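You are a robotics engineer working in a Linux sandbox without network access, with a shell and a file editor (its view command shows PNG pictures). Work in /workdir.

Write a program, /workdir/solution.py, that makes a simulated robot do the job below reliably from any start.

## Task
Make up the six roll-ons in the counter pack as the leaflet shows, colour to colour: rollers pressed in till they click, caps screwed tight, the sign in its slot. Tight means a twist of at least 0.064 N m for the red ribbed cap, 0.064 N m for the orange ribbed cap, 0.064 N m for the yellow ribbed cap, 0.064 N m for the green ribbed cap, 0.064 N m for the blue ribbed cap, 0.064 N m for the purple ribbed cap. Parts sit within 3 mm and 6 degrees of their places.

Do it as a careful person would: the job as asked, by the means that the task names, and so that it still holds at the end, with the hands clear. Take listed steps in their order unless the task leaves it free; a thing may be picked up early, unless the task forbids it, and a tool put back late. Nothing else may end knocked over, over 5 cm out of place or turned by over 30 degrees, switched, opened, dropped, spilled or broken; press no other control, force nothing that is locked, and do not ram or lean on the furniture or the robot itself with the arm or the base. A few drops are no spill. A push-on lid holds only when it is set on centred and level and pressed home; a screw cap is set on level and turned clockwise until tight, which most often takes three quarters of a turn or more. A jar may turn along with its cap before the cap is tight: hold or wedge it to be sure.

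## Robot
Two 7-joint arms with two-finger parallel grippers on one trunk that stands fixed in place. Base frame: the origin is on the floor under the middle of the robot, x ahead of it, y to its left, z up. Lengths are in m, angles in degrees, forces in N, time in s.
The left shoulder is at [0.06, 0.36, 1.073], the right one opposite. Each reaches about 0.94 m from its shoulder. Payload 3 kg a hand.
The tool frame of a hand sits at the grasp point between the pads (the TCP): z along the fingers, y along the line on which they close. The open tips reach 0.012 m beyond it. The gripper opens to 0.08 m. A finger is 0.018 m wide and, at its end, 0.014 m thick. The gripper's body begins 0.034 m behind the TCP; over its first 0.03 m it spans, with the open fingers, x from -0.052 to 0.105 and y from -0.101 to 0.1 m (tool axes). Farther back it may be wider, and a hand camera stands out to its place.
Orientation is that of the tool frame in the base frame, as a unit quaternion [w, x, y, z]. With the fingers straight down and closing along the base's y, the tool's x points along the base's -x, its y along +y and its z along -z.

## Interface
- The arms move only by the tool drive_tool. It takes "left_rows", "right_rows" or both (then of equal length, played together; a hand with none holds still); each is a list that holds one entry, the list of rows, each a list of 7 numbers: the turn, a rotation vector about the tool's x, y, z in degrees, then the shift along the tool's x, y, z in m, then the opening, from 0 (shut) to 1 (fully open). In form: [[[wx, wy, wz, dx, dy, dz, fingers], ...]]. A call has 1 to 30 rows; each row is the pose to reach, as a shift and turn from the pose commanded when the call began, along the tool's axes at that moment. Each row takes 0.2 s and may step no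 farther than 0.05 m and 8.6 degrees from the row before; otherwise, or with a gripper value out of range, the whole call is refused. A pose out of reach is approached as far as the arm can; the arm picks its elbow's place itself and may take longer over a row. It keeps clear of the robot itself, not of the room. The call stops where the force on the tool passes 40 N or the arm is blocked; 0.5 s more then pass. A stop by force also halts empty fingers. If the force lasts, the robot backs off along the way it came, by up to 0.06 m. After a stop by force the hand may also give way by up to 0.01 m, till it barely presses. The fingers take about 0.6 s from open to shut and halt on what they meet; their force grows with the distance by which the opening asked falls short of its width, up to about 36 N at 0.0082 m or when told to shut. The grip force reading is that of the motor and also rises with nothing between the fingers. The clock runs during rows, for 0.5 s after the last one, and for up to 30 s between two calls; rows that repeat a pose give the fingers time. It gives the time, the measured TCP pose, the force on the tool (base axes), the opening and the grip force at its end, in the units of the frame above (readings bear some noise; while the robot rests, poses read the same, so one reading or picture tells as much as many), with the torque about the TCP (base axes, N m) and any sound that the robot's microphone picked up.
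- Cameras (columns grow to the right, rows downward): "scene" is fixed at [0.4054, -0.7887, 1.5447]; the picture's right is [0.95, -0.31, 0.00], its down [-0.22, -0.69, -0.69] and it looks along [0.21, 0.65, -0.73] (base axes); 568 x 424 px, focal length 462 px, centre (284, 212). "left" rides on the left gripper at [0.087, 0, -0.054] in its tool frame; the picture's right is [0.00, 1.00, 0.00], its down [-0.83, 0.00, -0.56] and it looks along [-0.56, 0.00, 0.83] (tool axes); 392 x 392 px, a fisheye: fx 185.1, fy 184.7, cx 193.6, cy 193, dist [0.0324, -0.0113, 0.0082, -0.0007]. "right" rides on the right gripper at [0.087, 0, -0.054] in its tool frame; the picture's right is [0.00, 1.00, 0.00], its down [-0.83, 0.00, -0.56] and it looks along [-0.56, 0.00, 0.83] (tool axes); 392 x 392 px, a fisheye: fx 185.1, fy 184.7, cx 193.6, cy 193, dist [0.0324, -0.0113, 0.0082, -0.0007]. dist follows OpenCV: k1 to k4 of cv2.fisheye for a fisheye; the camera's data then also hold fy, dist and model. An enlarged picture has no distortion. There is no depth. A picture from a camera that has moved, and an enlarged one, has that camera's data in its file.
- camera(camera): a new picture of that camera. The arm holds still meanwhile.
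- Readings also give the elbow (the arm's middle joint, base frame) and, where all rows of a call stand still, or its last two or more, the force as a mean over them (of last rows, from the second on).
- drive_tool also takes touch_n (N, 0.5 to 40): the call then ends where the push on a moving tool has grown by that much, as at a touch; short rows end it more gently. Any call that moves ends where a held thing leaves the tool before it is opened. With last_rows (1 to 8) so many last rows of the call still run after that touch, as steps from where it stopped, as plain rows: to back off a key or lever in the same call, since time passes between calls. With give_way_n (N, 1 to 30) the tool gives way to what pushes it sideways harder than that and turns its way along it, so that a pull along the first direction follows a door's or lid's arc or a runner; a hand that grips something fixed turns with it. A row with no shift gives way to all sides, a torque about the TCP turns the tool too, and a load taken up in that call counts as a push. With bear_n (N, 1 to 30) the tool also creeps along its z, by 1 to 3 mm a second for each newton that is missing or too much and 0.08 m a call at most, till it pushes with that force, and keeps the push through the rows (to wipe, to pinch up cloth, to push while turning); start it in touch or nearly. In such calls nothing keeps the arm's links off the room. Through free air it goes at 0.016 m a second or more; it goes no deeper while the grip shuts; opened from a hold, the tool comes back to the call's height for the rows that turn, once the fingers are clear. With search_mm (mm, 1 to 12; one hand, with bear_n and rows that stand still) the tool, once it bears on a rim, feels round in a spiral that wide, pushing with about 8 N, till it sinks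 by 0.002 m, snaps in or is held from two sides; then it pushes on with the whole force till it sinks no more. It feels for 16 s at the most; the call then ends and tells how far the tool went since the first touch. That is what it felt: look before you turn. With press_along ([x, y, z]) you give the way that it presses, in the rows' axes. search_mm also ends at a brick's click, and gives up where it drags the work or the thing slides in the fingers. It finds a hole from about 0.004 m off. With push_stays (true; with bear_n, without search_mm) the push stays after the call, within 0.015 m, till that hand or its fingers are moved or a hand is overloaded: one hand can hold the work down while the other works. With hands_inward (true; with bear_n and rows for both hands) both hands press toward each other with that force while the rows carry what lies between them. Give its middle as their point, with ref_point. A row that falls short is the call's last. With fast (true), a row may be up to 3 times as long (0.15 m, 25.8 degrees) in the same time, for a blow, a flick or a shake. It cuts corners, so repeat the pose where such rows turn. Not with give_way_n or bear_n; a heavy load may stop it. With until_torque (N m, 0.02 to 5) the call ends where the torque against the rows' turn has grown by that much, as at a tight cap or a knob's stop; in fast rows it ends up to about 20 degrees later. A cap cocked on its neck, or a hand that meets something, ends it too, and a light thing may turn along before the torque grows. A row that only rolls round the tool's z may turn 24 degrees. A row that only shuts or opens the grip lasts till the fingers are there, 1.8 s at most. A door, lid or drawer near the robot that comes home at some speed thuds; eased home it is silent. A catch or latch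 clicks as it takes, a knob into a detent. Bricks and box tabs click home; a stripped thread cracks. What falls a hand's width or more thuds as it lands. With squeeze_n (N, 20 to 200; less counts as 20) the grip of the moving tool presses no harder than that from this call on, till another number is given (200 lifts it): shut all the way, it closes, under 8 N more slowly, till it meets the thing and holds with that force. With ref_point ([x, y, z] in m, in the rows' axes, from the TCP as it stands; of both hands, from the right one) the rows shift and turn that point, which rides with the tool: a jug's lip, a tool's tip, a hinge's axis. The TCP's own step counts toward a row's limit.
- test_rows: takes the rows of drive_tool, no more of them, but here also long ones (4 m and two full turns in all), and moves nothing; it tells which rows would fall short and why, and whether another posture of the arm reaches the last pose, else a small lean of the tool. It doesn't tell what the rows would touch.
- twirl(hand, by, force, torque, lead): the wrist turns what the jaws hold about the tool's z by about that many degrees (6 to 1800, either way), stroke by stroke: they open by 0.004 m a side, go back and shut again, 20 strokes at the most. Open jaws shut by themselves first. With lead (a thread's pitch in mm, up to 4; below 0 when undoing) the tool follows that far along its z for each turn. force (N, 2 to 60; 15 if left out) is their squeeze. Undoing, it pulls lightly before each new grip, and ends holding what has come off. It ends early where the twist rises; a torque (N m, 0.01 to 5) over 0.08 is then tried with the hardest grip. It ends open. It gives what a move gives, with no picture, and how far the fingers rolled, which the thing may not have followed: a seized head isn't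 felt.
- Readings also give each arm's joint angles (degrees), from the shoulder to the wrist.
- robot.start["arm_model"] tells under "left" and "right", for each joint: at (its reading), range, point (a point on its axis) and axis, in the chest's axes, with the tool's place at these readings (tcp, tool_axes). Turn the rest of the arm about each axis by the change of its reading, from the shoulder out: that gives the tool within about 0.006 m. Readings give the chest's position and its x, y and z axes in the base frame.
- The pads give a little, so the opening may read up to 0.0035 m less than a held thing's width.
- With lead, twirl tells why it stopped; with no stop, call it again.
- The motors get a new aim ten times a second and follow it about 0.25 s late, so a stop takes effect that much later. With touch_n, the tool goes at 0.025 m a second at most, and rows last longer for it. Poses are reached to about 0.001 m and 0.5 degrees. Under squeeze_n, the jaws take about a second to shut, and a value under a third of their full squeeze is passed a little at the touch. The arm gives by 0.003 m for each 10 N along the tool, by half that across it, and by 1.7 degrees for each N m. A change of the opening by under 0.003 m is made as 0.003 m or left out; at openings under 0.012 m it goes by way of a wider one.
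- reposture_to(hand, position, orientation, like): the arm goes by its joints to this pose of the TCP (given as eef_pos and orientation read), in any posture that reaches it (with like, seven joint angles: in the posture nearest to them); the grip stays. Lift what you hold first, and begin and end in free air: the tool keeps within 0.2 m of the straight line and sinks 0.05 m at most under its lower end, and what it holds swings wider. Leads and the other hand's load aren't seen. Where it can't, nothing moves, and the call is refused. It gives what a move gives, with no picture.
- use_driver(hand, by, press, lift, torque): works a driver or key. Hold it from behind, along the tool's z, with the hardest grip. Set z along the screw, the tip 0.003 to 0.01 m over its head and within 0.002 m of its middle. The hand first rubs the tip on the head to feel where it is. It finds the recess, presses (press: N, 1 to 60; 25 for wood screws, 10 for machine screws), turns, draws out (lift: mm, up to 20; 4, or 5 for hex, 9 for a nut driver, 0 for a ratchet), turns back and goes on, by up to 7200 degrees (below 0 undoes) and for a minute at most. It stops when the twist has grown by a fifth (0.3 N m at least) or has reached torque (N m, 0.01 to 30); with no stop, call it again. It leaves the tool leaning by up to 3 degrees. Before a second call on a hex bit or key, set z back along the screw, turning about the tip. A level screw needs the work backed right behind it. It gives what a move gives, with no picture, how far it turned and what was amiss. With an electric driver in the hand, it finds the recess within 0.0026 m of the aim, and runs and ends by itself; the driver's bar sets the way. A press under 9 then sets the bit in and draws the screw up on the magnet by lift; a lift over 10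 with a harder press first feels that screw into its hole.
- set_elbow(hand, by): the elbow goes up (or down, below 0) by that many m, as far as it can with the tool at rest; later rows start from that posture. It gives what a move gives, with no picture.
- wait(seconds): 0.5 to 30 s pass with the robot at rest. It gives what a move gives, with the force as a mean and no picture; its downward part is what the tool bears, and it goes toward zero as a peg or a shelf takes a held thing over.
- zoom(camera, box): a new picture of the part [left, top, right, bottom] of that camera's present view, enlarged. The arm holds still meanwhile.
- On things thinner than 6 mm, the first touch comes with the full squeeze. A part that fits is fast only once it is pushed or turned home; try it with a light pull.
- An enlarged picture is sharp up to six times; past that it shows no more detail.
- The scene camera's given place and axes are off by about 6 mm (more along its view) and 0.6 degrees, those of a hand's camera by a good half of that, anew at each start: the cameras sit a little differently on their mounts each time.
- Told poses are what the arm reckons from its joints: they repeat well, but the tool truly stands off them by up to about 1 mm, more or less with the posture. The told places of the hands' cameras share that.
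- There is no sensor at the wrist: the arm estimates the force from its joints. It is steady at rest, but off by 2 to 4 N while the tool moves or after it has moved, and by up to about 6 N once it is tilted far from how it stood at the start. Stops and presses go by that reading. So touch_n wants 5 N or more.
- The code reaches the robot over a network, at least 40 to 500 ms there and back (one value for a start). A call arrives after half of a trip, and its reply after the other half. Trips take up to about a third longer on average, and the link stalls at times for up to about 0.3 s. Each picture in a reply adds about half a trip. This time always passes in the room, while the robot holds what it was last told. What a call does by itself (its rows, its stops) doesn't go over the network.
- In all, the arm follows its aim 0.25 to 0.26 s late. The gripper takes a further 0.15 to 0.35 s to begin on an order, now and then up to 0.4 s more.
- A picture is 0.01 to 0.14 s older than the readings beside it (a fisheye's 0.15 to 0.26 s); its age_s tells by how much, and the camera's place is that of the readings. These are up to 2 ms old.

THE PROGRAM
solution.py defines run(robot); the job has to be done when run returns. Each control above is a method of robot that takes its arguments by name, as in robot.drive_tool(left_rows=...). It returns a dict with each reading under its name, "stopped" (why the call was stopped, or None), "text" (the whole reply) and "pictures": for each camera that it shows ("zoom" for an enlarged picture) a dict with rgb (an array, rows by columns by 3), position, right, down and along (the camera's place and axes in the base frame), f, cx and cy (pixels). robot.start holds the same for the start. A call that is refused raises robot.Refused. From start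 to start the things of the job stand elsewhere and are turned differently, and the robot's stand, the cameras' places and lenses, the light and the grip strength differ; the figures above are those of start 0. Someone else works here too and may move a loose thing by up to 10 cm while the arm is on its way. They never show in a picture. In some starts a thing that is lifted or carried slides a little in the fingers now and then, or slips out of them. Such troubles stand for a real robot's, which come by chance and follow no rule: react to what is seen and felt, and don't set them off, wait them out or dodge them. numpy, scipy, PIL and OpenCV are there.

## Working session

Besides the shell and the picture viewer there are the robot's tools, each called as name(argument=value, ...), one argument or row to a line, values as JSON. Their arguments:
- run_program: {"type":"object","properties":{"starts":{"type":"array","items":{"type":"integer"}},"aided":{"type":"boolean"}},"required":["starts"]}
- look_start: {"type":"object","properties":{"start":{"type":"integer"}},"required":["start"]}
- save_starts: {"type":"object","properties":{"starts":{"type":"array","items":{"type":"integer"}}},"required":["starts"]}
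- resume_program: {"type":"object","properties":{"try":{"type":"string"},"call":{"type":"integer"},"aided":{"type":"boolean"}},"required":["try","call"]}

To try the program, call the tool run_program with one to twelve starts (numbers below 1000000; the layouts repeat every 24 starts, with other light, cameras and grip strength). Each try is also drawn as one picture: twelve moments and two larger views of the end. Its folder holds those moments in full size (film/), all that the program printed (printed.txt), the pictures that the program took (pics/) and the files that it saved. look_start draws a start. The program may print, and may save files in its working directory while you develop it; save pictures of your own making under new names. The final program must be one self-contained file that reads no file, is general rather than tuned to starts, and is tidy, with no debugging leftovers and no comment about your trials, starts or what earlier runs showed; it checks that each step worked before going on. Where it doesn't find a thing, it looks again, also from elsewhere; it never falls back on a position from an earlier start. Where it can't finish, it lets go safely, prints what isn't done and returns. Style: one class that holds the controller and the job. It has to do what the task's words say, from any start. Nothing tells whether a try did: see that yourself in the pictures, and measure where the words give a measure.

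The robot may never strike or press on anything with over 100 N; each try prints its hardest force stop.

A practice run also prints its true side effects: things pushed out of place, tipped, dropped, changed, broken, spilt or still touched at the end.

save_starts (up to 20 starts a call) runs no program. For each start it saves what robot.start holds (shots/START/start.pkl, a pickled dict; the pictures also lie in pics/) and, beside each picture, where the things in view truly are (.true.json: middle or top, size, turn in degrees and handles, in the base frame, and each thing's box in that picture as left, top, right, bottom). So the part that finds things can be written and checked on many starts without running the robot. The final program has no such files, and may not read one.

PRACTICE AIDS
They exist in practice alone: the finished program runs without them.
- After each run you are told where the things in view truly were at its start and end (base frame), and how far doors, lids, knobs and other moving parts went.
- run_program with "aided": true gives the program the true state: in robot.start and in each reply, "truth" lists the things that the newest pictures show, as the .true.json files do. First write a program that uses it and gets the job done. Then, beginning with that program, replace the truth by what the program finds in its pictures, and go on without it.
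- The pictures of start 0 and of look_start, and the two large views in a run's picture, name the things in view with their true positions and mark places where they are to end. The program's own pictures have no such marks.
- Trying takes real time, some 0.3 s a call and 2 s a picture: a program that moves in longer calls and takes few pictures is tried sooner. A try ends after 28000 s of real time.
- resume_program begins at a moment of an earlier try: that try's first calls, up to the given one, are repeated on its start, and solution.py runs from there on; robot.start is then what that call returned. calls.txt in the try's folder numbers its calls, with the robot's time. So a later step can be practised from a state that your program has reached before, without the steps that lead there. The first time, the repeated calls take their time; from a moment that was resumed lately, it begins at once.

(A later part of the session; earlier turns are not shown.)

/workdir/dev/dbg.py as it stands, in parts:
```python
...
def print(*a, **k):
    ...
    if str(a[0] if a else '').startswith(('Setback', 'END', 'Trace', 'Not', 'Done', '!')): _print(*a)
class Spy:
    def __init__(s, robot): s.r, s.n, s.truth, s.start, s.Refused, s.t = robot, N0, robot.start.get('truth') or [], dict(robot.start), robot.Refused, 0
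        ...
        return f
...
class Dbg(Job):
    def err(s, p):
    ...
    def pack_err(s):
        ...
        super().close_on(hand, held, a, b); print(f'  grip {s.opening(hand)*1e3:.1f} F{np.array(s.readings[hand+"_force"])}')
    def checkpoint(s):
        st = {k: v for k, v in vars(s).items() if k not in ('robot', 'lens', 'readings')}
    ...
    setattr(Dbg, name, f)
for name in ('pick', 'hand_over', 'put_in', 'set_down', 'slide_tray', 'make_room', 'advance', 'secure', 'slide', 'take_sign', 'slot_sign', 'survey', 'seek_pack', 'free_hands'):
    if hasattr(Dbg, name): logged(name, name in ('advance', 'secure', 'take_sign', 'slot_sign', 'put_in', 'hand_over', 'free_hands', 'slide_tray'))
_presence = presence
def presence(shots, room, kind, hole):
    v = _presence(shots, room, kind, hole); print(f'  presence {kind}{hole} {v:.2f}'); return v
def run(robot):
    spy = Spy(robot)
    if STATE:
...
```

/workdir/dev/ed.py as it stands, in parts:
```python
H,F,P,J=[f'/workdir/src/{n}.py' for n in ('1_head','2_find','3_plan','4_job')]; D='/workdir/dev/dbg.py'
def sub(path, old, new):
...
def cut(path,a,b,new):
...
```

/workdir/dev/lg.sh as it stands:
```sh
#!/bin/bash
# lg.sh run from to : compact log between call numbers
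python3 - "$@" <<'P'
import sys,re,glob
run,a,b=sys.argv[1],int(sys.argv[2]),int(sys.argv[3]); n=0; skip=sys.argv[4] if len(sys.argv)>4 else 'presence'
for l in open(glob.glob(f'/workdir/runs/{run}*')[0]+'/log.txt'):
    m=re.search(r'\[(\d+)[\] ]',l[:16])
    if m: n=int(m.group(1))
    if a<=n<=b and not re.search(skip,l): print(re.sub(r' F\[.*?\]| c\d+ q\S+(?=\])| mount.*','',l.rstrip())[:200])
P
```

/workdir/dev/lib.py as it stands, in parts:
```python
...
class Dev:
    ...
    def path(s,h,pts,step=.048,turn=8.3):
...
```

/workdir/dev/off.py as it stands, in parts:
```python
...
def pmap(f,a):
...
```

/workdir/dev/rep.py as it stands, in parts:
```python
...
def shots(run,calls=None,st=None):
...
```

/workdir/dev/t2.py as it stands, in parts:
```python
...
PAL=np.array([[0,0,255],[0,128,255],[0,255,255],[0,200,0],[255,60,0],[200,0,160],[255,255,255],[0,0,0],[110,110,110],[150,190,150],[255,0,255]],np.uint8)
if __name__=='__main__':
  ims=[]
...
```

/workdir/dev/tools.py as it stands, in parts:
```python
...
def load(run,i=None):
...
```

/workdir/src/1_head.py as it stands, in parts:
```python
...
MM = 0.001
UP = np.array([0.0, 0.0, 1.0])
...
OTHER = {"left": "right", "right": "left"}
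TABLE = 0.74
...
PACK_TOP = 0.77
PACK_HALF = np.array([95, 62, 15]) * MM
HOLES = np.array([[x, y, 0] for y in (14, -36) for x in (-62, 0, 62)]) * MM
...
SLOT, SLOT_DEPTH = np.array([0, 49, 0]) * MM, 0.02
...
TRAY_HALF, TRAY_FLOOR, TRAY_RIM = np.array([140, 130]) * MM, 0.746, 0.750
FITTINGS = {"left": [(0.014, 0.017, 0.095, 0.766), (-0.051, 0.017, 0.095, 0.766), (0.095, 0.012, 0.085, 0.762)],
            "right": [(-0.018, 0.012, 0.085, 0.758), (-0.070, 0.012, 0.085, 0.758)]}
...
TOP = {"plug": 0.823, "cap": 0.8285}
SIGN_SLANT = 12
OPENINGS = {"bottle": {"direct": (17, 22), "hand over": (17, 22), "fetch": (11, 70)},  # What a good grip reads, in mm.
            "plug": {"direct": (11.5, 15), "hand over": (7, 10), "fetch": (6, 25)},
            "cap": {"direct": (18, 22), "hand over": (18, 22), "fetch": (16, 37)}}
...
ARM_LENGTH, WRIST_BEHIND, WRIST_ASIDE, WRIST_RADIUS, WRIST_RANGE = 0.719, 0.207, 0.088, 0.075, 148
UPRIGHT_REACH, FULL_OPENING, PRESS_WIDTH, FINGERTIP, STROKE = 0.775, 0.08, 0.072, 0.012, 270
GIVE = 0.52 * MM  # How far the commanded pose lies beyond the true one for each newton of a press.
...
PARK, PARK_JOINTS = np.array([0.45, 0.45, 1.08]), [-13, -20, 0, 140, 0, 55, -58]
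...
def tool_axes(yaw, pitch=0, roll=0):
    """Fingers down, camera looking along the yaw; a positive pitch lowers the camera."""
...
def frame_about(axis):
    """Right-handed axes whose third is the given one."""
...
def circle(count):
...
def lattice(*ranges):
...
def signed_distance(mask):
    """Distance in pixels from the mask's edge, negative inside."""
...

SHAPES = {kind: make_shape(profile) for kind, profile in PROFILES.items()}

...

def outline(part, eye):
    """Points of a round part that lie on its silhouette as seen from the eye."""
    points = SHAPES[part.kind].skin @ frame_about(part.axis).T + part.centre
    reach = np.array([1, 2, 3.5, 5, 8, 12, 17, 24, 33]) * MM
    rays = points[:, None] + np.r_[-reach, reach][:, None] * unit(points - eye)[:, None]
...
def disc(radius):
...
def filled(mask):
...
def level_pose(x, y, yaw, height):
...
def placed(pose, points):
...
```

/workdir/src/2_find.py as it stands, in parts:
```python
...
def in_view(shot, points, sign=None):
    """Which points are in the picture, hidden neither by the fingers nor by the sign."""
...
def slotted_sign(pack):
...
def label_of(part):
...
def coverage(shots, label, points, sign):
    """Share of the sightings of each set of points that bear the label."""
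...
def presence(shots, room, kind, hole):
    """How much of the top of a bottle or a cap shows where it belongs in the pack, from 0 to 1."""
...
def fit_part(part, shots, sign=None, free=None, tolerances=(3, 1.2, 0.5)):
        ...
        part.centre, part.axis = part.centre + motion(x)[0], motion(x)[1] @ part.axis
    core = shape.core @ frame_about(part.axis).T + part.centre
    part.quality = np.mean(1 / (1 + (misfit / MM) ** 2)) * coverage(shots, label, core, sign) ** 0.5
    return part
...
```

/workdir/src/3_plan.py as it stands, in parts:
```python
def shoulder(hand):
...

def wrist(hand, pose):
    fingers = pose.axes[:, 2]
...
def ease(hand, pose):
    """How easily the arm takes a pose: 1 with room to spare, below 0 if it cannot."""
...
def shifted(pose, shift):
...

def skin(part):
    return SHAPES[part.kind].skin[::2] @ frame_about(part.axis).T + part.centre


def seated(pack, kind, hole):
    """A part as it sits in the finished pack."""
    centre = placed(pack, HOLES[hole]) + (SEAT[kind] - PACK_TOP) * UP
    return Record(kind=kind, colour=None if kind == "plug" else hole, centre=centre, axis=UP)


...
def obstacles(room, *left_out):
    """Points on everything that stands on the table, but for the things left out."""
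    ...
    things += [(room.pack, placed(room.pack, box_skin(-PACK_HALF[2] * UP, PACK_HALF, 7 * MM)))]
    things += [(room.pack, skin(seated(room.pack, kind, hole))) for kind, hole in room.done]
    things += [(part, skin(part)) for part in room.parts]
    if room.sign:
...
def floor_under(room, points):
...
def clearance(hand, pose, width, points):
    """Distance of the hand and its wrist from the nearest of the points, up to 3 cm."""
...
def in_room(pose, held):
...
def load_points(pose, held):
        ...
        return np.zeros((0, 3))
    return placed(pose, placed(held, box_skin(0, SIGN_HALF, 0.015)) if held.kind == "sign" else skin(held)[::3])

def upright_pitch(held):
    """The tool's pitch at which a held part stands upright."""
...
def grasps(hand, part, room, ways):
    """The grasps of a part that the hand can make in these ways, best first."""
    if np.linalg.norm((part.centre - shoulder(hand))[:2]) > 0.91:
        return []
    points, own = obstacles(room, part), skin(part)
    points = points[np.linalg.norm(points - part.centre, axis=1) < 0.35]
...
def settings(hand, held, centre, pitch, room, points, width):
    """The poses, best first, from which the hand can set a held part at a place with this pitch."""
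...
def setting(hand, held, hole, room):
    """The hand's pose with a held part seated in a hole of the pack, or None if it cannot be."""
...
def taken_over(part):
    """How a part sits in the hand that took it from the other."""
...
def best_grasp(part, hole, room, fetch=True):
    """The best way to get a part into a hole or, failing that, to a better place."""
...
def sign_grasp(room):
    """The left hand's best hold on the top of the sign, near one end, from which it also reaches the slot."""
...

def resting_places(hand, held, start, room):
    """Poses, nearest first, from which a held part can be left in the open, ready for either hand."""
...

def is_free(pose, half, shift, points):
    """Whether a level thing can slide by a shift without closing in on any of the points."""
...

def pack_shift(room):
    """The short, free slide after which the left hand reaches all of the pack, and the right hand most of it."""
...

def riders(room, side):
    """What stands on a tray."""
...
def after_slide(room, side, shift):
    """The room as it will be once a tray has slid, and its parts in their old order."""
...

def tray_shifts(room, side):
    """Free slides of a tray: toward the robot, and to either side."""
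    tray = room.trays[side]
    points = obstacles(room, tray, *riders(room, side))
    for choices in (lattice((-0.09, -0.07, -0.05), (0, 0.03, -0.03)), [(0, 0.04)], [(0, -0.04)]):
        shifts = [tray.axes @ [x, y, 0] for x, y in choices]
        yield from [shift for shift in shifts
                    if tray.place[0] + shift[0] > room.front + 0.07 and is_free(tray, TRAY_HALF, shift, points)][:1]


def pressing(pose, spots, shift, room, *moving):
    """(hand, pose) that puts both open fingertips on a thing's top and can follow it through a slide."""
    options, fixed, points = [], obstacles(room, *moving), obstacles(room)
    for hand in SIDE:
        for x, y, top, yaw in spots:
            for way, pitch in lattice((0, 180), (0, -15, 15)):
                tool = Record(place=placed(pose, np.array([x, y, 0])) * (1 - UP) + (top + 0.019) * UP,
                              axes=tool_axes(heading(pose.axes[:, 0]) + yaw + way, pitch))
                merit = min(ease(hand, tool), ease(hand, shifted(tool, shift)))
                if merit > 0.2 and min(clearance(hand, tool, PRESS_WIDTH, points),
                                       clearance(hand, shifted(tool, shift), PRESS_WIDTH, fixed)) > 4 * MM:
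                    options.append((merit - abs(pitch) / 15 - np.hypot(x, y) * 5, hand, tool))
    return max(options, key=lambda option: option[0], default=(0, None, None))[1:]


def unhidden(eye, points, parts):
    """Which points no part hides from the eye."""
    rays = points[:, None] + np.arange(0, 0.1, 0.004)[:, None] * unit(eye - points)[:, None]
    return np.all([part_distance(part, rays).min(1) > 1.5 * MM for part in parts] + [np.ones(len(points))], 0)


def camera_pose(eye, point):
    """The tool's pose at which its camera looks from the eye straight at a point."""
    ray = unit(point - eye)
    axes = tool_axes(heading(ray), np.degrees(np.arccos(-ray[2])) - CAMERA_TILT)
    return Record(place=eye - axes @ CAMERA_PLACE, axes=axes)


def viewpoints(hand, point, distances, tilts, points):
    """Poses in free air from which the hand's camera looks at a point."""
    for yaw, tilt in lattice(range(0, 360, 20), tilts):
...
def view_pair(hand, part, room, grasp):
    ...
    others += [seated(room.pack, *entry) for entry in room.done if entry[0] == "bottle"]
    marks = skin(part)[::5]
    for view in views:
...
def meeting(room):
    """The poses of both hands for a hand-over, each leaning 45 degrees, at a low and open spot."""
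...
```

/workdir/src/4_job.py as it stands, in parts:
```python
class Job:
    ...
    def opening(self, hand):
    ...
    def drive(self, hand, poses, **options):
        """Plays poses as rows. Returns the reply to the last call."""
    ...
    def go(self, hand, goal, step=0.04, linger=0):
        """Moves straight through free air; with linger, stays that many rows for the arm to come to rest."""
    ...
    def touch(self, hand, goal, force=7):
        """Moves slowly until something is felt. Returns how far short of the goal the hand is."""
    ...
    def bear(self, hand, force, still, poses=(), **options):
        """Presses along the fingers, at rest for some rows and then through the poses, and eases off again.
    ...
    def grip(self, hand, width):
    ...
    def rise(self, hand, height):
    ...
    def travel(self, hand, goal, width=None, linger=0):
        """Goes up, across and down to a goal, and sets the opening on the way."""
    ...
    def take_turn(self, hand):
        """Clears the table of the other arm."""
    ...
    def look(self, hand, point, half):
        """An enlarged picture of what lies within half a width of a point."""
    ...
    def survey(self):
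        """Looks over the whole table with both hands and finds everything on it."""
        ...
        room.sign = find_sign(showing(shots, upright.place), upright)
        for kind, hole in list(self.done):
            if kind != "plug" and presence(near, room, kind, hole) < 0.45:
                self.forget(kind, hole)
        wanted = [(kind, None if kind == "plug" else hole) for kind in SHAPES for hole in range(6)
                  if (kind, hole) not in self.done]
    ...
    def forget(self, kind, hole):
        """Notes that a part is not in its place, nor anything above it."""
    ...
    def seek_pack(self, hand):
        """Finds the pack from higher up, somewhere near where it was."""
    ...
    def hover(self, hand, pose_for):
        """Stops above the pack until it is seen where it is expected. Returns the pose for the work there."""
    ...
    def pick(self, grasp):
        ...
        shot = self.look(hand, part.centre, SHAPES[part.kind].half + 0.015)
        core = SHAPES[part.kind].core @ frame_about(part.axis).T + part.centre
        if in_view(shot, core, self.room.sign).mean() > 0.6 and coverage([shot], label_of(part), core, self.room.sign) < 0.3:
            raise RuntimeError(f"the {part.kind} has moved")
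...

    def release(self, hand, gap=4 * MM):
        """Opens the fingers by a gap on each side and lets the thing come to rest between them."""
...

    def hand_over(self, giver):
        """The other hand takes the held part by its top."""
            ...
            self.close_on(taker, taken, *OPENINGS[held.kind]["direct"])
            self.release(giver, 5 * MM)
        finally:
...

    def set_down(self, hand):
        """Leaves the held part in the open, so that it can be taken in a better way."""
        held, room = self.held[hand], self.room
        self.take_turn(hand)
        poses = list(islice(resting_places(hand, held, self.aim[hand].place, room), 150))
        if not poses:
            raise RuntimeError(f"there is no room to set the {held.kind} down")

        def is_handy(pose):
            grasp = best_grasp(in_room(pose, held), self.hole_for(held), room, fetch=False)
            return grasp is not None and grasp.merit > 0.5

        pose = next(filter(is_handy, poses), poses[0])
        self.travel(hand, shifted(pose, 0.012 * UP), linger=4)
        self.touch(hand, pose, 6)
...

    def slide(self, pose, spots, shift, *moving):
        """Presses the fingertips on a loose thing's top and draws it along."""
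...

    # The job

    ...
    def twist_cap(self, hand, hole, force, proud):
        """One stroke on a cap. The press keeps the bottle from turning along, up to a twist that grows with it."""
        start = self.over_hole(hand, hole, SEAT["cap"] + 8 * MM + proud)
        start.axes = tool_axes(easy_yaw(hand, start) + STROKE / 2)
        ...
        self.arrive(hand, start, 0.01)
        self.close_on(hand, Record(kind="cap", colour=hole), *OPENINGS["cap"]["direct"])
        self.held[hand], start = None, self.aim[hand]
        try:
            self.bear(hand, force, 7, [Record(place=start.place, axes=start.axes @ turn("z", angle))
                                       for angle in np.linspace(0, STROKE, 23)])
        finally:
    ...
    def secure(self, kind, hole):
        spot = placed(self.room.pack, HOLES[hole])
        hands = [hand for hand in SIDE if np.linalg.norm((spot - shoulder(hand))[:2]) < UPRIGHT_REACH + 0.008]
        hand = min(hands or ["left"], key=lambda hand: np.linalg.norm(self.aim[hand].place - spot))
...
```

```bash
cd /workdir && for s in 0 2 6; do python3 - $s <<'E'
import sys,pickle,numpy as np
f=open(f'/workdir/runs/039_start{sys.argv[1]}/shots.pkl','rb'); last=None; out=[]
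while True:
    try: n,d,m,w,T=pickle.load(f)
    except EOFError: break
    y=[(np.array(t['centre'][:2]),t['yaw']) for t in T if 'pack' in t['name']]
    if y and (last is None or np.linalg.norm(y[0][0]-last[0])>.0015 or abs(y[0][1]-last[1])>1):
        last=y[0]; out.append(f'{n}:{last[0][0]*1e3:.0f},{last[0][1]*1e3:.0f},{last[1]:.0f}')
print(sys.argv[1],' '.join(out))
E
done; grep -n "Setback" runs/039_start0/log.txt | head -3; dev/lg.sh 039_start0 0 1000 'touch|grip|bear|sight|INSP' | grep -E "secure|slide|Setback|make_room|fetch" | cut -c1-120 | head -50
```

```text
0 6:683,-66,71 111:665,-37,71 228:664,-39,71 771:666,-40,72 861:665,-43,72 973:665,-46,72 1082:665,-49,71
2 6:720,92,-76 106:681,45,-76 202:679,45,-75 249:677,44,-77 995:679,44,-77 1104:677,42,-75 1283:677,38,-75 1387:679,40,-74 1414:678,42,-74
6 6:814,97,147 107:685,28,147 1016:689,30,148 1234:691,29,148 2855:681,13,154
333:Setback: there is no place to press on what has to slide.
350:Setback: there is no place to press on what has to slide.
367:Setback: there is no place to press on what has to slide.
[99 t175] slide   [-20.  30.   0.]
[247 t549] make_room  -4.624883827521218
[252 t578] pick left fetch m-4.6 bottle0 [760.1 170.1 755.9] yaw-16 lean20
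*[348 t794] secure plug 3
*[401 t910] secure plug 0
[418 t946] pick right fetch m0.0 plugNone [ 545.2 -248.9  747.2] yaw-85 lean0
*[476 t1071] secure plug 4
*[523 t1176] secure plug 1
[540 t1214] pick right fetch m-1.0 plugNone [ 677.3 -274.9  753.2] yaw35 lean0
*[593 t1326] secure plug 5
[610 t1364] pick right fetch m-1.5 plugNone [ 827.  -222.8  747.2] yaw-131 lean0
*[666 t1490] secure plug 2
*[718 t1609] secure cap 0
*[807 t1830] secure cap 1
[863 t1975] pick right fetch m0.0 cap2 [ 659.  -223.8  750.5] yaw22 lean0
*[920 t2098] secure cap 2
[975 t2239] pick right fetch m-0.7 cap5 [ 729.1 -521.5  750.5] yaw51 lean0
```

```bash
cd /workdir && cp -r src tmp/src_039 && cat dev/ed.py
python3 - <<'E'
import sys; sys.path.insert(0,'/workdir/dev')
from ed import *
# release with cling check
cut(J,'    def release(self','    def hand_over(','''    def release(self, hand, gap=5 * MM):
        """Opens the fingers by a gap on each side. A cap that is seen to cling to one of them is gripped anew."""
        held, self.held[hand], width = self.held[hand], None, self.opening(hand) + 2 * gap
        for tries_left in (3, 2, 1, 0):
            self.grip(hand, width)
            self.drive(hand, [self.aim[hand]] * 4)
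            if not (tries_left and held and held.kind == "cap" and self.clings(hand, held, gap)):
                return
            self.grip(hand, 0)

    def clings(self, hand, held, gap):
        """Whether a part has followed one of the fingers as they opened."""
        pose = self.pose(hand)
        part = in_room(pose, held)
        places = core(part) + np.array([0, -gap, gap])[:, None, None] * pose.axes[:, 1]
        free, *aside = coverage([self.look(hand, part.centre, 0.03)], label_of(part), places, None)
        return max(aside) > free + 0.03

''')
sub(J,'self.release(giver, 5 * MM)','self.release(giver)')
cut(J,'        self.close_on(hand, Record(kind="cap", colour=hole)','        try:\n            self.bear(hand, force, 7','''        cap = Record(kind="cap", colour=hole, centre=TWIST_GRIP * UP, axis=-UP)
        self.close_on(hand, cap, *OPENINGS["cap"]["direct"])
        start = self.aim[hand]
''')
sub(J,'SEAT["cap"] + 8 * MM + proud','SEAT["cap"] + TWIST_GRIP + proud')
sub(H,'SIGN_SLANT = 12\n','TWIST_GRIP, SIGN_SLANT = 0.008, 12\n')
sub(H,'def outline(part, eye):','''def skin(part):
    return SHAPES[part.kind].skin @ frame_about(part.axis).T + part.centre


def core(part):
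    return SHAPES[part.kind].core @ frame_about(part.axis).T + part.centre


def outline(part, eye):''')
sub(H,'    points = SHAPES[part.kind].skin @ frame_about(part.axis).T + part.centre\n    reach','    points = skin(part)\n    reach')
cut(P,'def skin(part):','def seated(','')
sub(P,'skin(seated(room.pack, kind, hole)))','skin(seated(room.pack, kind, hole))[::2])')
sub(P,'(part, skin(part)) for part','(part, skin(part)[::2]) for part')
sub(P,'skin(held)[::3]','skin(held)[::6]')
sub(P,'obstacles(room, part), skin(part)','obstacles(room, part), skin(part)[::2]')
sub(P,'marks = skin(part)[::5]','marks = skin(part)[::10]')
sub(F,'''    core = shape.core @ frame_about(part.axis).T + part.centre
    part.quality = np.mean(1 / (1 + (misfit / MM) ** 2)) * coverage(shots, label, core, sign) ** 0.5''','''    part.quality = np.mean(1 / (1 + (misfit / MM) ** 2)) * coverage(shots, label, core(part), sign) ** 0.5''')
sub(J,'''        core = SHAPES[part.kind].core @ frame_about(part.axis).T + part.centre
        if in_view(shot, core, self.room.sign).mean() > 0.6 and coverage([shot], label_of(part), core, self.room.sign) < 0.3:''','''        marks, sign = core(part), self.room.sign
        if in_view(shot, marks, sign).mean() > 0.6 and coverage([shot], label_of(part), marks, sign) < 0.3:''')
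E
grep -n "core\b" src/1_head.py | head; grep -n "skin\b" src/1_head.py
```

```text
H,F,P,J=[f'/workdir/src/{n}.py' for n in ('1_head','2_find','3_plan','4_job')]; D='/workdir/dev/dbg.py'
def sub(path, old, new):
    s=open(path).read(); assert s.count(old)==1, (s.count(old), path, old[:70])
    open(path,'w').write(s.replace(old,new))
def cut(path,a,b,new):
    s=open(path).read(); assert s.count(a)==1,(s.count(a),a); i=s.index(a); j=s.index(b,i+1) if b else len(s); open(path,'w').write(s[:i]+new+s[j:])
121:    core = [circle(5) * (np.interp(h, height, radius) - 2) + h * UP
124:                  radius=radius.max() * MM, skin=np.vstack(skin) * MM, core=np.vstack(core) * MM)
144:def core(part):
145:    return SHAPES[part.kind].core @ frame_about(part.axis).T + part.centre
211:    core = filled(cv2.morphologyEx(own, cv2.MORPH_CLOSE, disc(1 if label == WHITE else span)))
212:    near, rgb = cv2.dilate(core, disc(span)), shot.rgb.astype(np.float32)
222:    return filled(cv2.morphologyEx(fringe | cv2.erode(core, disc(1)), cv2.MORPH_OPEN, disc(1)))
341:    score, pose = match(plan, rings, np.repeat(range(6), 8), np.arange(0.52, 0.95, 0.008),
343:    return level_pose(*pose, PACK_TOP) if score > 0.15 else None
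115:    """A body of revolution: its distance table, points on its skin and points within."""
120:    skin = [circle(24) * np.interp(h, height, radius) + h * UP for h in rings]
124:                  radius=radius.max() * MM, skin=np.vstack(skin) * MM, core=np.vstack(core) * MM)
140:def skin(part):
141:    return SHAPES[part.kind].skin @ frame_about(part.axis).T + part.centre
150:    points = skin(part)
```

```bash
cd /workdir && python3 - <<'E'
import sys; sys.path.insert(0,'/workdir/dev')
from ed import *
cut(H,'    skin = [circle(24)','SHAPES = {','''    on_skin = [circle(24) * np.interp(h, height, radius) + h * UP for h in rings]
    within = [circle(5) * (np.interp(h, height, radius) - 2) + h * UP
              for h in np.linspace(height[0] + 2, height[-1] - 3, 6)]
    return Record(table=signed_distance(solid) * step * MM, step=step * MM, half=-height[0] * MM,
                  radius=radius.max() * MM, skin=np.vstack(on_skin) * MM, core=np.vstack(within) * MM)


''')
sub(H,'    core = filled(cv2.morph','    whole = filled(cv2.morph')
sub(H,'cv2.dilate(core, disc(span))','cv2.dilate(whole, disc(span))')
sub(H,'cv2.erode(core, disc(1))','cv2.erode(whole, disc(1))')
sub(H,'UPRIGHT_REACH, FULL_OPENING, PRESS_WIDTH, FINGERTIP, STROKE = 0.775, 0.08, 0.072, 0.012, 270',
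 '''EASY_REACH, UPRIGHT_REACH = 0.77, 0.793  # From the shoulder, with the fingers straight down.
FULL_OPENING, PRESS_WIDTH, FINGERTIP, STROKE = 0.08, 0.072, 0.012, 270
HAND_SWEEP = 0.12  # The room that a hand needs around a cap to turn it.''')

cut(P,'def resting_places(','def is_free(','''def resting_places(hand, held, hole, start, room):
    """Poses, likeliest first, from which a held part can be left in the open, ready to be taken for its hole."""
    points, upright = obstacles(room), upright_pitch(held)
    pitches = [0] if abs(held.axis[1]) > 0.5 else sorted([upright, upright - 90, upright + 90], key=abs)[:2]
    stands = abs(held.axis[1]) < 0.5 and -60 < upright < 30
    takers = [side if stands else OTHER[side] for side in SIDE if setting(side, taken_over(held), hole, room)]
    spots = lattice(np.arange(room.front + 0.05, 0.8, 0.02), np.arange(-0.5, 0.55, 0.02), [TABLE])
    spots[:, 2] = floor_under(room, spots)
    space = KDTree(points[:, :2]).query(spots[:, :2])[0] - SHAPES[held.kind].half
    away = np.maximum(reach(hand, spots), np.min([reach(side, spots) for side in takers or [hand]], 0))
    cost = (np.linalg.norm(spots - start, axis=1) + 10 * np.maximum(0.035 - space, 0) + 9 * (space < 0.004)
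            + 12 * np.maximum(away - 0.75, 0) + 8 * np.maximum(room.front + 0.07 - spots[:, 0], 0))
    for choices in [[pitch for pitch in pitches if -60 < pitch < 30]] * 12 + [[0]] * 12:
        spot = spots[cost.argmin()]
        cost[np.linalg.norm(spots - spot, axis=1) < 0.035] += 0.3
        for pitch in choices:
            lowest = ((skin(held) - held.centre) @ tool_axes(0, pitch).T)[:, 2].min()
            width = 2 * abs(skin(held)[:, 1]).max() + 0.012
            yield from settings(hand, held, spot - lowest * UP, pitch, room, points, width)[::2]


''')
sub(P,'def wrist(hand, pose):','''def reach(hand, points):
    """Level distance of points from the shoulder."""
    return np.linalg.norm((points - shoulder(hand))[..., :2], axis=-1)


def wrist(hand, pose):''')
sub(P,'if np.linalg.norm((part.centre - shoulder(hand))[:2]) > 0.91:','if reach(hand, part.centre) > 0.91:')
cut(P,'def pack_shift(room):','def riders(','''def crowding(room, holes):
    """By how much something tall stands within the sweep of a hand that turns a cap over one of these holes."""
    points = obstacles(room)
    tall = points[(points[:, 2] > 0.845) & (points[:, 2] < 0.95), :2]
    return np.maximum(HAND_SWEEP - KDTree(tall).query(holes[..., :2])[0], 0).max(-1)


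def pack_shift(room):
    """The short, free slide after which the left hand reaches all of the pack, and the right hand most of it."""
    shifts = lattice(np.arange(-24, 7), np.arange(-20, 21), [0]) / 100
    spots = placed(room.pack, np.vstack([HOLES, SLOT])) + shifts[:, None]
    far = {hand: np.maximum(reach(hand, spots) - EASY_REACH, 0) for hand in SIDE}
    cost = (np.linalg.norm(shifts, axis=1) + 30 * far["left"].max(1) + 3 * far["right"][:, :6].max(1)
            + 20 * crowding(room, spots[:, :6]))
    corners = placed(room.pack, lattice((-1, 1), (-1, 1), [0]) * PACK_HALF)
    cost[corners[:, 0].min() + shifts[:, 0] < room.front + 0.005] += 9
    points = obstacles(room, room.pack)
    return next(shift for shift in shifts[np.argsort(cost)] if is_free(room.pack, PACK_HALF[:2], shift, points))


''')
cut(P,'def tray_shifts(','def unhidden(','''def tray_shifts(room, side):
    """Slides of a tray that a hand can make: toward the robot, and to either side."""
    tray, holes = room.trays[side], placed(room.pack, HOLES)
    points = obstacles(room, tray, *riders(room, side))

    def is_feasible(shift):
        return (tray.place[0] + shift[0] > room.front + 0.07 and is_free(tray, TRAY_HALF, shift, points)
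                and crowding(after_slide(room, side, shift), holes) <= crowding(room, holes)
                and tray_hold(room, side, shift) is not None)

    for choices in (lattice((-0.09, -0.07, -0.05), (0, 0.03, -0.03)), [(0, 0.04)], [(0, -0.04)]):
        yield from islice(filter(is_feasible, (tray.axes @ [x, y, 0] for x, y in choices)), 1)


def best_hold(holds, shift, points, fixed):
    """Of (cost, pose, width) the best in which a hand can take hold of a thing and follow it through a slide."""
    options = [(min(ease(hand, pose), ease(hand, shifted(pose, shift))), cost, hand, pose, width)
               for hand in SIDE for cost, pose, width in holds]
    for comfort, _, hand, pose, width in sorted(options, key=lambda option: option[1] - option[0]):
        if comfort > 0.2 and clearance(hand, pose, width, points) > 3.5 * MM and all(
                clearance(hand, shifted(pose, share * shift), width, fixed) > 4 * MM for share in (0.5, 1)):
            return Record(hand=hand, pose=pose, width=width)


def tray_hold(room, side, shift):
    """A grip across one of a tray's racks."""
    tray, holds = room.trays[side], []
    for x, half_x, half_y, top in FITTINGS[side][:2]:
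        for y, yaw, pitch in lattice(np.linspace(-1, 1, 15) * (half_y - 0.012), (90, -90), (0, -15)):
            place = placed(tray, np.array([x, y, max(top - 0.002, TRAY_FLOOR + 0.015) - pitch * 1e-4]))
            pose = Record(place=place, axes=tray.axes @ tool_axes(yaw, pitch))
            holds.append((8 * abs(y) - pitch / 15, pose, 2 * half_x + 0.012))
    return best_hold(holds, shift, obstacles(room), obstacles(room, tray, *riders(room, side)))


def pack_hold(room, shift):
    """A grip on a bottle in the pack or, while that is empty, both open fingertips just above its top."""
    spots = [(0, -0.011, 90), (0, 0.037, 90), (-0.031, -0.005, 0), (0.031, -0.005, 0),
             (-0.04, -0.011, 90), (0.04, -0.011, 90), (-0.084, 0, 0), (0.084, 0, 0)]
    height, width = 0.019, PRESS_WIDTH
    if room.done:
        spots = [(*HOLES[hole, :2], yaw) for kind, hole in room.done if kind == "bottle" for yaw in range(0, 180, 30)]
        height, width = 0.031, 0.033
    holds = [(5 * np.hypot(x, y) + abs(pitch) / 15,
              Record(place=placed(room.pack, np.array([x, y, height])),
                     axes=room.pack.axes @ tool_axes(yaw + way, pitch)), width)
             for x, y, yaw in spots for way, pitch in lattice((0, 180), (0, -15, 15, -30))]
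    return best_hold(holds, shift, obstacles(room), obstacles(room, room.pack))


''')
cut(J,'    def slide(self, pose','    # The job','''    def drag(self, hold, shift, thickness):
        """Grips a loose thing where it is that thick and draws it along."""
        hand = hold.hand
        self.take_turn(hand)
        self.travel(hand, shifted(hold.pose, 0.045 * UP), hold.width, linger=4)
        if self.touch(hand, hold.pose, 8) > 4 * MM:
            raise RuntimeError("the fingers met something beside their hold")
        self.close_on(hand, Record(kind="hold"), thickness / MM - 4, thickness / MM + 3)
        try:
            self.go(hand, shifted(self.aim[hand], shift), 4 * MM, linger=4)
        finally:
            self.release(hand)
        self.rise(hand, hold.pose.place[2] + 0.045)

    def wipe(self, hold, shift):
        """Presses the fingertips on a loose thing's top and draws it along."""
        hand = hold.hand
        self.take_turn(hand)
        self.travel(hand, hold.pose, hold.width, linger=4)
        if self.touch(hand, shifted(hold.pose, -0.013 * UP)) < MM:
            raise RuntimeError("the fingertips met nothing")
        self.bear(hand, 14, 5, [shifted(self.aim[hand], share * shift) for share in np.linspace(0, 1, 25)])
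        self.rise(hand, self.aim[hand].place[2] + 0.03)

    def slide_tray(self, side, shift):
        hold = tray_hold(self.room, side, shift)
        if hold is None:
            raise RuntimeError("there is no hold on the tray")
        self.tray_homes.setdefault(side, self.room.trays[side].place)
        self.drag(hold, shift, 2 * FITTINGS[side][0][1])
        self.survey()

    def return_trays(self):
        for side, home in self.tray_homes.items():
            for _ in range(3):
                if np.linalg.norm(home - self.room.trays[side].place) > 0.02:
                    self.slide_tray(side, home - self.room.trays[side].place)

    def bring_pack_near(self):
        """Slides the pack to where the hands work well on it; once it is in use, only if they must."""
        for _ in range(3):
            pack = self.room.pack
            farthest = reach("left", placed(pack, np.vstack([HOLES, SLOT]))).max()
            is_free_to_turn = crowding(self.room, placed(pack, HOLES)) < 0.008
            if self.done and is_free_to_turn and farthest < UPRIGHT_REACH:
                return
            shift = pack_shift(self.room)
            hold = pack_hold(self.room, shift)
            is_handy = is_free_to_turn and farthest < EASY_REACH + 0.008
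            if hold is None or np.linalg.norm(shift) < (0.035 if is_handy else MM):
                return
            self.drag(hold, shift, 2 * SHAPES["bottle"].radius) if self.done else self.wipe(hold, shift)
            self.room.pack = level_pose(*(pack.place + shift)[:2], pack.yaw, PACK_TOP)
            self.room.pack = self.seek_pack(hold.hand)

''')
sub(J,'hands = [hand for hand in SIDE if np.linalg.norm((spot - shoulder(hand))[:2]) < UPRIGHT_REACH + 0.008]','hands = [hand for hand in SIDE if reach(hand, spot) < EASY_REACH + 0.012]')
cut(J,'    def set_down(self, hand):','        self.travel(hand, shifted(pose, 0.012 * UP), linger=4)','''    def set_down(self, hand):
        """Leaves the held part in the open, so that it can be taken in a better way."""
        held, room, options = self.held[hand], self.room, []
        hole = self.hole_for(held)
        self.take_turn(hand)
        for pose in islice(resting_places(hand, held, hole, self.aim[hand].place, room), 100):
            grasp = best_grasp(in_room(pose, held), hole, room, fetch=False)
            options.append((grasp.merit if grasp else -99, pose))
            if options[-1][0] > 0.5:
                break
        if not options:
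            raise RuntimeError(f"there is no room to set the {held.kind} down")
        pose = max(options, key=lambda option: option[0])[1]
''')
sub(J,'''        for kind, hole in list(self.done):
            if kind != "plug" and presence(near, room, kind, hole) < 0.45:
                self.forget(kind, hole)
''','''        for kind, hole in product(("bottle", "cap"), range(6)):
            share, is_due = presence(near, room, kind, hole), kind == "bottle" or ("plug", hole) in self.fast
            if share < 0.2:
                self.forget(kind, hole)
            elif share > 0.6 and is_due and (kind, hole) not in self.done:
                self.done.append((kind, hole))
''')
sub(D,"'secure', 'slide',","'secure', 'drag', 'wipe',")
sub(D,"v = _presence(shots, room, kind, hole); print(f'  presence {kind}{hole} {v:.2f}'); return v","""v = _presence(shots, room, kind, hole)
    if ((kind, hole) in room.done) != (v > .5) or .12 < v < .75: print(f'! presence {kind}{hole} {v:.2f} done={(kind, hole) in room.done}')
    return v""")
sub(D,"    def checkpoint(s):","""    def clings(s, hand, held, gap):
        r = super().clings(hand, held, gap); e = s.err(in_room(s.pose(hand), held))[0]; y = None if e is None else round((e @ s.pose(hand).axes)[1], 1)
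        print(('!' if r or (y and abs(y) > .6 * gap / MM) else '') + f'  clings [{s.robot.n}] {r} true y {y}'); return r
    def free_hands(s):
        s.setbacks = getattr(s, 'setbacks', -1) + 1
        if s.setbacks > MAX_SETBACKS: raise Exception('too many setbacks')
        super().free_hands()
    def advance(s, kind):
        s.idle = getattr(s, 'idle', 0) + 1 if getattr(s, 'ndone', -1) == len(s.done) else 0; s.ndone = len(s.done)
        if s.idle > 6: raise Exception('no progress')
        super().advance(kind)
    def checkpoint(s):""")
sub(D,"class Spy:","MAX_SETBACKS = 4\nclass Spy:")
E
cat dev/t14.py | head -50
```

```text
from off import *
def one(s):
    room=pickle.load(open(f'/workdir/tmp/sc{s}.pkl','rb')); room.done=[]; t0=time.time()
    sh=pack_shift(room); room.pack=level_pose(*(room.pack.place+sh)[:2],room.pack.yaw,PACK_TOP)
    sp=placed(room.pack,np.vstack([HOLES,SLOT]))
    o=f'{s}: sh{sh[:2]} L%.3f R%.3f '%tuple(np.linalg.norm((sp-shoulder(h))[:6+(h=="left"),:2],axis=1).max() for h in SIDE)
    for k in SHAPES:
        o+=' '+k[0]+':'
        while True:
            ps=[p for p in room.parts if p.kind==k]; got=None
            for ways in (('direct','hand over'),('fetch',)):
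                for p in ps:
                    g=[g for h in SIDE for g in grasps(h,p,room,ways)[:1]]
                    if g: got=(p,max(g,key=lambda g:g.merit)); break
                if got: break
            if not got: break
            p,g=got; room.parts=[q for q in room.parts if q is not p]
            o+=(g.way[0].upper() if g.hand=='left' else g.way[0])+('' if g.merit>-.5 else '(%.1f)'%g.merit)
        for p in ps: o+=f' NONE{COLOURS[p.colour or 0]}{np.round(p.centre*1e3)}{p.axis}'
    return o+' t%.0f'%(time.time()-t0)
print('\n'.join(pmap(one,eval(sys.argv[1]))))
```

```bash
cd /workdir && cat dev/off.py && cat > dev/dry.py <<'E'
"""Dry run of the planner: perfect execution, no pictures."""
from off import *
import traceback
class Dry(Job):
    def __init__(s, room):
        s.room=room; s.done=room.done=[]; s.fast=[]; s.sign_in=False; s.steps_left=120; s.tray_homes={}; s.held=dict.fromkeys(SIDE); s.width=dict.fromkeys(SIDE,.08)
        s.aim={h:Record(place=PARK*[1,SIDE[h],1],axes=tool_axes(-45*SIDE[h])) for h in SIDE}; s.o=[]
    def say(s,t): s.o.append(t)
    def take_turn(s,h): pass
    def park(s,h): pass
    def survey(s): pass
    def travel(s,h,g,width=None,linger=0): s.aim[h]=g
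    def touch(s,h,g,force=7): s.aim[h]=g; return 0
    def rise(s,h,z): pass
    def release(s,h,gap=0): s.held[h]=None
    def inspect(s,g): return g.part
    def pick(s,g):
        s.say((g.way[0].upper() if g.hand=='left' else g.way[0])+('' if g.merit>-.5 else '(%.1f)'%g.merit))
        s.room.parts=[p for p in s.room.parts if p is not g.part]; s.held[g.hand]=g.held; s.aim[g.hand]=g.pose
    def hand_over(s,giver):
        assert meeting(s.room); t=OTHER[giver]; s.held[t]=taken_over(s.held[giver]); s.held[giver]=None; return t
    def put_in(s,h,hole):
        assert setting(h,s.held[h],hole,s.room); s.done.append((s.held[h].kind,hole)); s.held[h]=None
        if len(s.done)%6==0: s.say(' ')
    def secure(s,k,h): s.fast.append((k,h))
    def wipe(s,hold,shift): s.say(f'W{np.round(shift[:2]*100)}')
    def drag(s,hold,shift,t): s.say(f'G{np.round(shift[:2]*100)}')
    def seek_pack(s,h): return s.room.pack
    def slide_tray(s,side,shift):
        s.say('T'+side[0]); super().slide_tray(side,shift); s.room=after_slide(s.room,side,shift)
    def take_sign(s):
        if sign_grasp(s.room) is None:
            for shift in tray_shifts(s.room,'left'):
                if sign_grasp(after_slide(s.room,'left',shift)): s.slide_tray('left',shift); return
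            raise RuntimeError('no sign grasp')
        s.sign_in=True; s.room.sign=slotted_sign(s.room.pack); s.say('S')
def one(k):
    j=Dry(pickle.load(open(f'/workdir/tmp/sc{k}.pkl','rb'))); t0=time.time()
    try:
        n=0
        while j.advance_job():
            n+=1
            if n>60: j.say('LOOP'); break
        j.return_trays()
    except Exception as e: j.say(' FAIL '+(str(e) if isinstance(e,RuntimeError) else traceback.format_exc()[-400:]))
    sp=placed(j.room.pack,np.vstack([HOLES,SLOT]))
    o=f'{k}: '+''.join(j.o)+' L%.3f R%.3f crowd %.0f t%.0f'%(reach('left',sp).max(),reach('right',sp[:6]).max(),crowding(j.room,sp[:6])*1e3 if not j.sign_in else -1,time.time()-t0); print(o,flush=True)
if __name__=='__main__': pmap(one,eval(sys.argv[1]))
E
python3 dev/build.py final; cd dev; export OMP_NUM_THREADS=1 OPENBLAS_NUM_THREADS=1; timeout 560 python3 dry.py "range(24)"
```

```text
import sys,time,pickle,os
from data import dataset,save,hcat,vcat,ortho
import glob
exec(''.join(open(f).read() for f in sorted(glob.glob('/workdir/src/*.py'))))
np.set_printoptions(precision=2,suppress=True,linewidth=200)
PAL=np.array([[0,0,255],[0,128,255],[0,255,255],[0,200,0],[255,60,0],[200,0,160],[255,255,255],[0,0,0],[110,110,110],[150,190,150],[255,0,255]],np.uint8)
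def mk(l):
    p=l['pic']; U,_,V=np.linalg.svd(np.stack([p['right'],p['down'],p['along']],1)); e=np.array(p['position'])
    return Record(hand=l['hand'],tag=l['tag'],rgb=p['rgb'],told_eye=e,told_axes=U@V,f=p['f'],centre=np.array([p['cx'],p['cy']]),scale=p['f']/((l['at']-e)@p['along']),tool=Record(place=l['pose'][0],axes=l['pose'][1]),width=l['opening'])
def get(s):
    L,T,S=dataset(s); P=[mk(l) for l in L]; C=pickle.load(open(f'/workdir/tmp/cal{s}.pkl','rb'))
    for p in P: develop(p,*C[p.hand][:2])
    return P,T,C
def pic(p): return dict(rgb=p.rgb,position=p.eye,right=p.axes[:,0],down=p.axes[:,1],along=p.axes[:,2],f=p.f,cx=p.centre[0],cy=p.centre[1])
def pmap(f,a):
    from multiprocessing import Pool
    cv2.setNumThreads(1)
    with Pool(2) as p: return p.map(f,a,1)
0: W[-3.  3.]DDDhDF(-5.9)H hhfHfHf(-1.0)hf(-2.1)h hhfhf(-0.6)hfhh(-1.9) S L0.766 R0.746 crowd -1 t40
1: W[-14.  -6.]DDDDHTlG[-9.  0.]D(-1.3) hfhf(-0.6)hfhF(-2.4)hf(-4.5)f(-1.2)h hhhfhfhF(-1.1)H STlG[9. 0.] L0.707 R0.814 crowd -1 t47
2: W[-6. -3.]DDHDDF(-3.6)H hhfhf(-1.0)hF(-3.2)Hf(-3.3)h hfhfhf(-1.0)hf(-1.3)hf(-2.8)h S L0.721 R0.770 crowd -1 t70
3: W[-8. -1.]DDDD(-1.0)TlG[-9. -1.]F(-0.5)DF(-3.7)H f(-0.6)hf(-1.2)hf(-1.6)hf(-1.6)hf(-2.6)hf(-3.6)h hhhfhfhf(-0.9)h STlG[9. 1.] L0.703 R0.786 crowd -1 t81
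4: W[-15.  -1.]DDDHDD Hhh(-0.8)hhf(-2.9)h h(-0.6)hhhFhf(-1.9)h S L0.716 R0.770 crowd -1 t25
6: W[-13.  -6.]DDDHDD fhfhfhfhTrG[-9.  0.]f(-1.3)hf(-1.5)h hfhfhf(-1.6)Hf(-1.6)hf(-2.0)h TlG[-9.  1.]STrG[9. 0.]TlG[ 9. -1.] L0.769 R0.798 crowd -1 t39
5: W[-2. -6.]HDDDHTlG[-9.  2.]F(-0.6)H FHfhf(-1.6)hf(-1.8)hf(-2.3)hTrG[-0. -4.]f(-1.0)H H(-0.8)hhhf(-2.3)hf(-2.9)h STlG[ 9. -2.]TrG[0. 4.] L0.706 R0.773 crowd -1 t74
7: W[-7. -4.]DHDDDFH hf(-0.7)hf(-0.6)hfhfhh(-1.1) hhhfhfhfh S L0.751 R0.770 crowd -1 t28
9: W[-11.  -9.]DDDDHD(-0.6) hhf(-0.6)hfhf(-1.6)hTrG[-0. -4.]f(-4.4)h fhf(-0.6)hfhF(-1.6)Hf(-2.7) FAIL there is no room to set the cap down L0.752 R0.812 crowd 0 t72
10: W[-16.  -8.]DDHDDD hfhfhfhf(-2.7)hf(-2.8)h hhhf(-0.6)hfhf(-2.6)h TlG[-9.  0.]STlG[9. 0.] L0.767 R0.773 crowd -1 t43
11: W[-7. -9.]DDDD(-1.5)TlG[-9. -0.]DF(-6.0)h Hhf(-1.0)hf(-1.5)hF(-0.5)Hf(-2.6)h Hhhhhf(-1.8)h STlG[9. 0.] L0.675 R0.799 crowd -1 t83
12: W[-14.  -7.]DHDDDTlG[-9.  0.]D hfhf(-1.9)hf(-2.3)hTrG[-9.  1.]f(-0.9)hf(-3.3)h Hhh(-0.7)fhhTrG[-1. -4.]h(-0.5) STlG[9. 0.]TrG[9. 3.] L0.700 R0.780 crowd -1 t54
13: DDHDD(-0.6)TlG[-9.  0.]FD hh(-0.7)hf(-0.7)hf(-2.3)hf(-2.5)h hhhfhfhf(-1.3)h STlG[9. 0.] L0.775 R0.699 crowd -1 t47
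```

```bash
cd /workdir/dev; export OMP_NUM_THREADS=1 OPENBLAS_NUM_THREADS=1; (timeout 1500 python3 dry.py "[8]+list(range(14,24))" > ../tmp/dry1.txt 2>&1 &) ; cd /workdir; cat > dev/m3.py <<'E'
def main(job):
    r=job.robot; job.readings.update(r.start); h='left'; job.done[:]=job.done
    job.aim[h]=job.pose(h); job.width[h]=0
    job.held[h]=Record(kind="cap", colour=3, centre=5*MM * UP, axis=-UP, grip=.02)
    job.release(h,8*MM); job.rise(h,.87)
    for k in range(22):
        job.bring_pack_near()
        job.hover(h, lambda: job.over_hole(h, 3, TOP['cap']))
        job.twist_cap(h,3,30,0); job.rise(h,.87)
    job.drag(pack_hold(job.room,np.array([-.04,.03,0])),np.array([-.04,.03,0]),.02); print('!',job.pack_err()); job.room.pack=job.seek_pack('left'); print('!',job.pack_err())
E
python3 dev/build.py dbg dev/m3.py '039_start6*' 963
```

```text
(no output)
```

resume_program(
  try="039_start6",
  call=1009,
  aided=true,
)

```text
start 6: the program ran to its end; ended at 2917 s after 358 calls; force stops 0; side effects: none; picture: runs/042_start6/film.png
truly, at the start (base frame, m): counter pack middle [0.814, 0.097, 0.755], turned 147.0 degrees; red slim bottle middle [0.811, 0.377, 0.778], turned 23.0 degrees; orange slim bottle middle [0.642, 0.428, 0.778], turned -108.0 degrees; yellow slim bottle middle [0.707, 0.237, 0.75], turned 171.0 degrees; green slim bottle middle [0.628, 0.361, 0.778], turned -59.0 degrees; blue slim bottle middle [0.776, 0.29, 0.778], turned 56.0 degrees; purple slim bottle middle [0.651, 0.319, 0.778], turned -105.0 degrees; black sign middle [0.857, 0.387, 0.805], turned -98.0 degrees; roller plug middle [0.744, -0.117, 0.747], turned -25.0 degrees; red ribbed cap middle [0.782, -0.293, 0.757], turned -57.0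 degrees; roller plug middle [0.74, -0.418, 0.747], turned 96.0 degrees; orange ribbed cap middle [0.636, -0.28, 0.757], turned 167.0 degrees; roller plug middle [0.841, -0.225, 0.753], turned -64.0 degrees; yellow ribbed cap middle [0.649, -0.337, 0.757], turned 146.0 degrees; roller plug middle [0.776, -0.17, 0.753], turned -88.0 degrees; green ribbed cap middle [0.859, -0.333, 0.757], turned -135.0 degrees
truly, at the end (base frame, m): counter pack middle [0.652, 0.073, 0.755], turned 124.0 degrees; red slim bottle middle [0.675, 0.013, 0.778], turned -168.0 degrees; orange slim bottle middle [0.64, 0.066, 0.778], turned 90.0 degrees; yellow slim bottle middle [0.606, 0.117, 0.778], turned 133.0 degrees; green slim bottle middle [0.717, 0.041, 0.778], turned -55.0 degrees; blue slim bottle middle [0.683, 0.093, 0.778], turned -60.0 degrees; purple slim bottle middle [0.648, 0.144, 0.778], turned 80.0 degrees; black sign middle [0.858, 0.387, 0.805], turned -98.0 degrees; roller plug middle [0.64, 0.066, 0.813], turned -160.0 degrees; red ribbed cap middle [0.739, -0.297, 0.757], turned -56.0 degrees; roller plug middle [0.675, 0.013, 0.813], turned -100.0 degrees; orange ribbed cap middle [0.608, -0.285, 0.757], turned -13.0 degrees; roller plug middle [0.606, 0.117, 0.813], turned -36.0 degrees; yellow ribbed cap middle [0.603, -0.347, 0.757], turned 151.0 degrees; green ribbed cap middle [0.717, 0.041, 0.814], turned 135.0 degrees; roller plug middle [0.648, 0.144, 0.813], turned -34.0 degrees
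!  clings [966] True true y -7.2
!  clings [984] True true y -7.9
!  clings [1142] True true y 2.7
!  clings [1146] True true y -7.5
!  clings [1246] True true y 7.1
! pack err [-38.   28.6] -5.5
! pack err [-0.7  0. ] 0.3
END 1321 calls t 2916.9 cpu 7 done 13 fast 6 sign False
```

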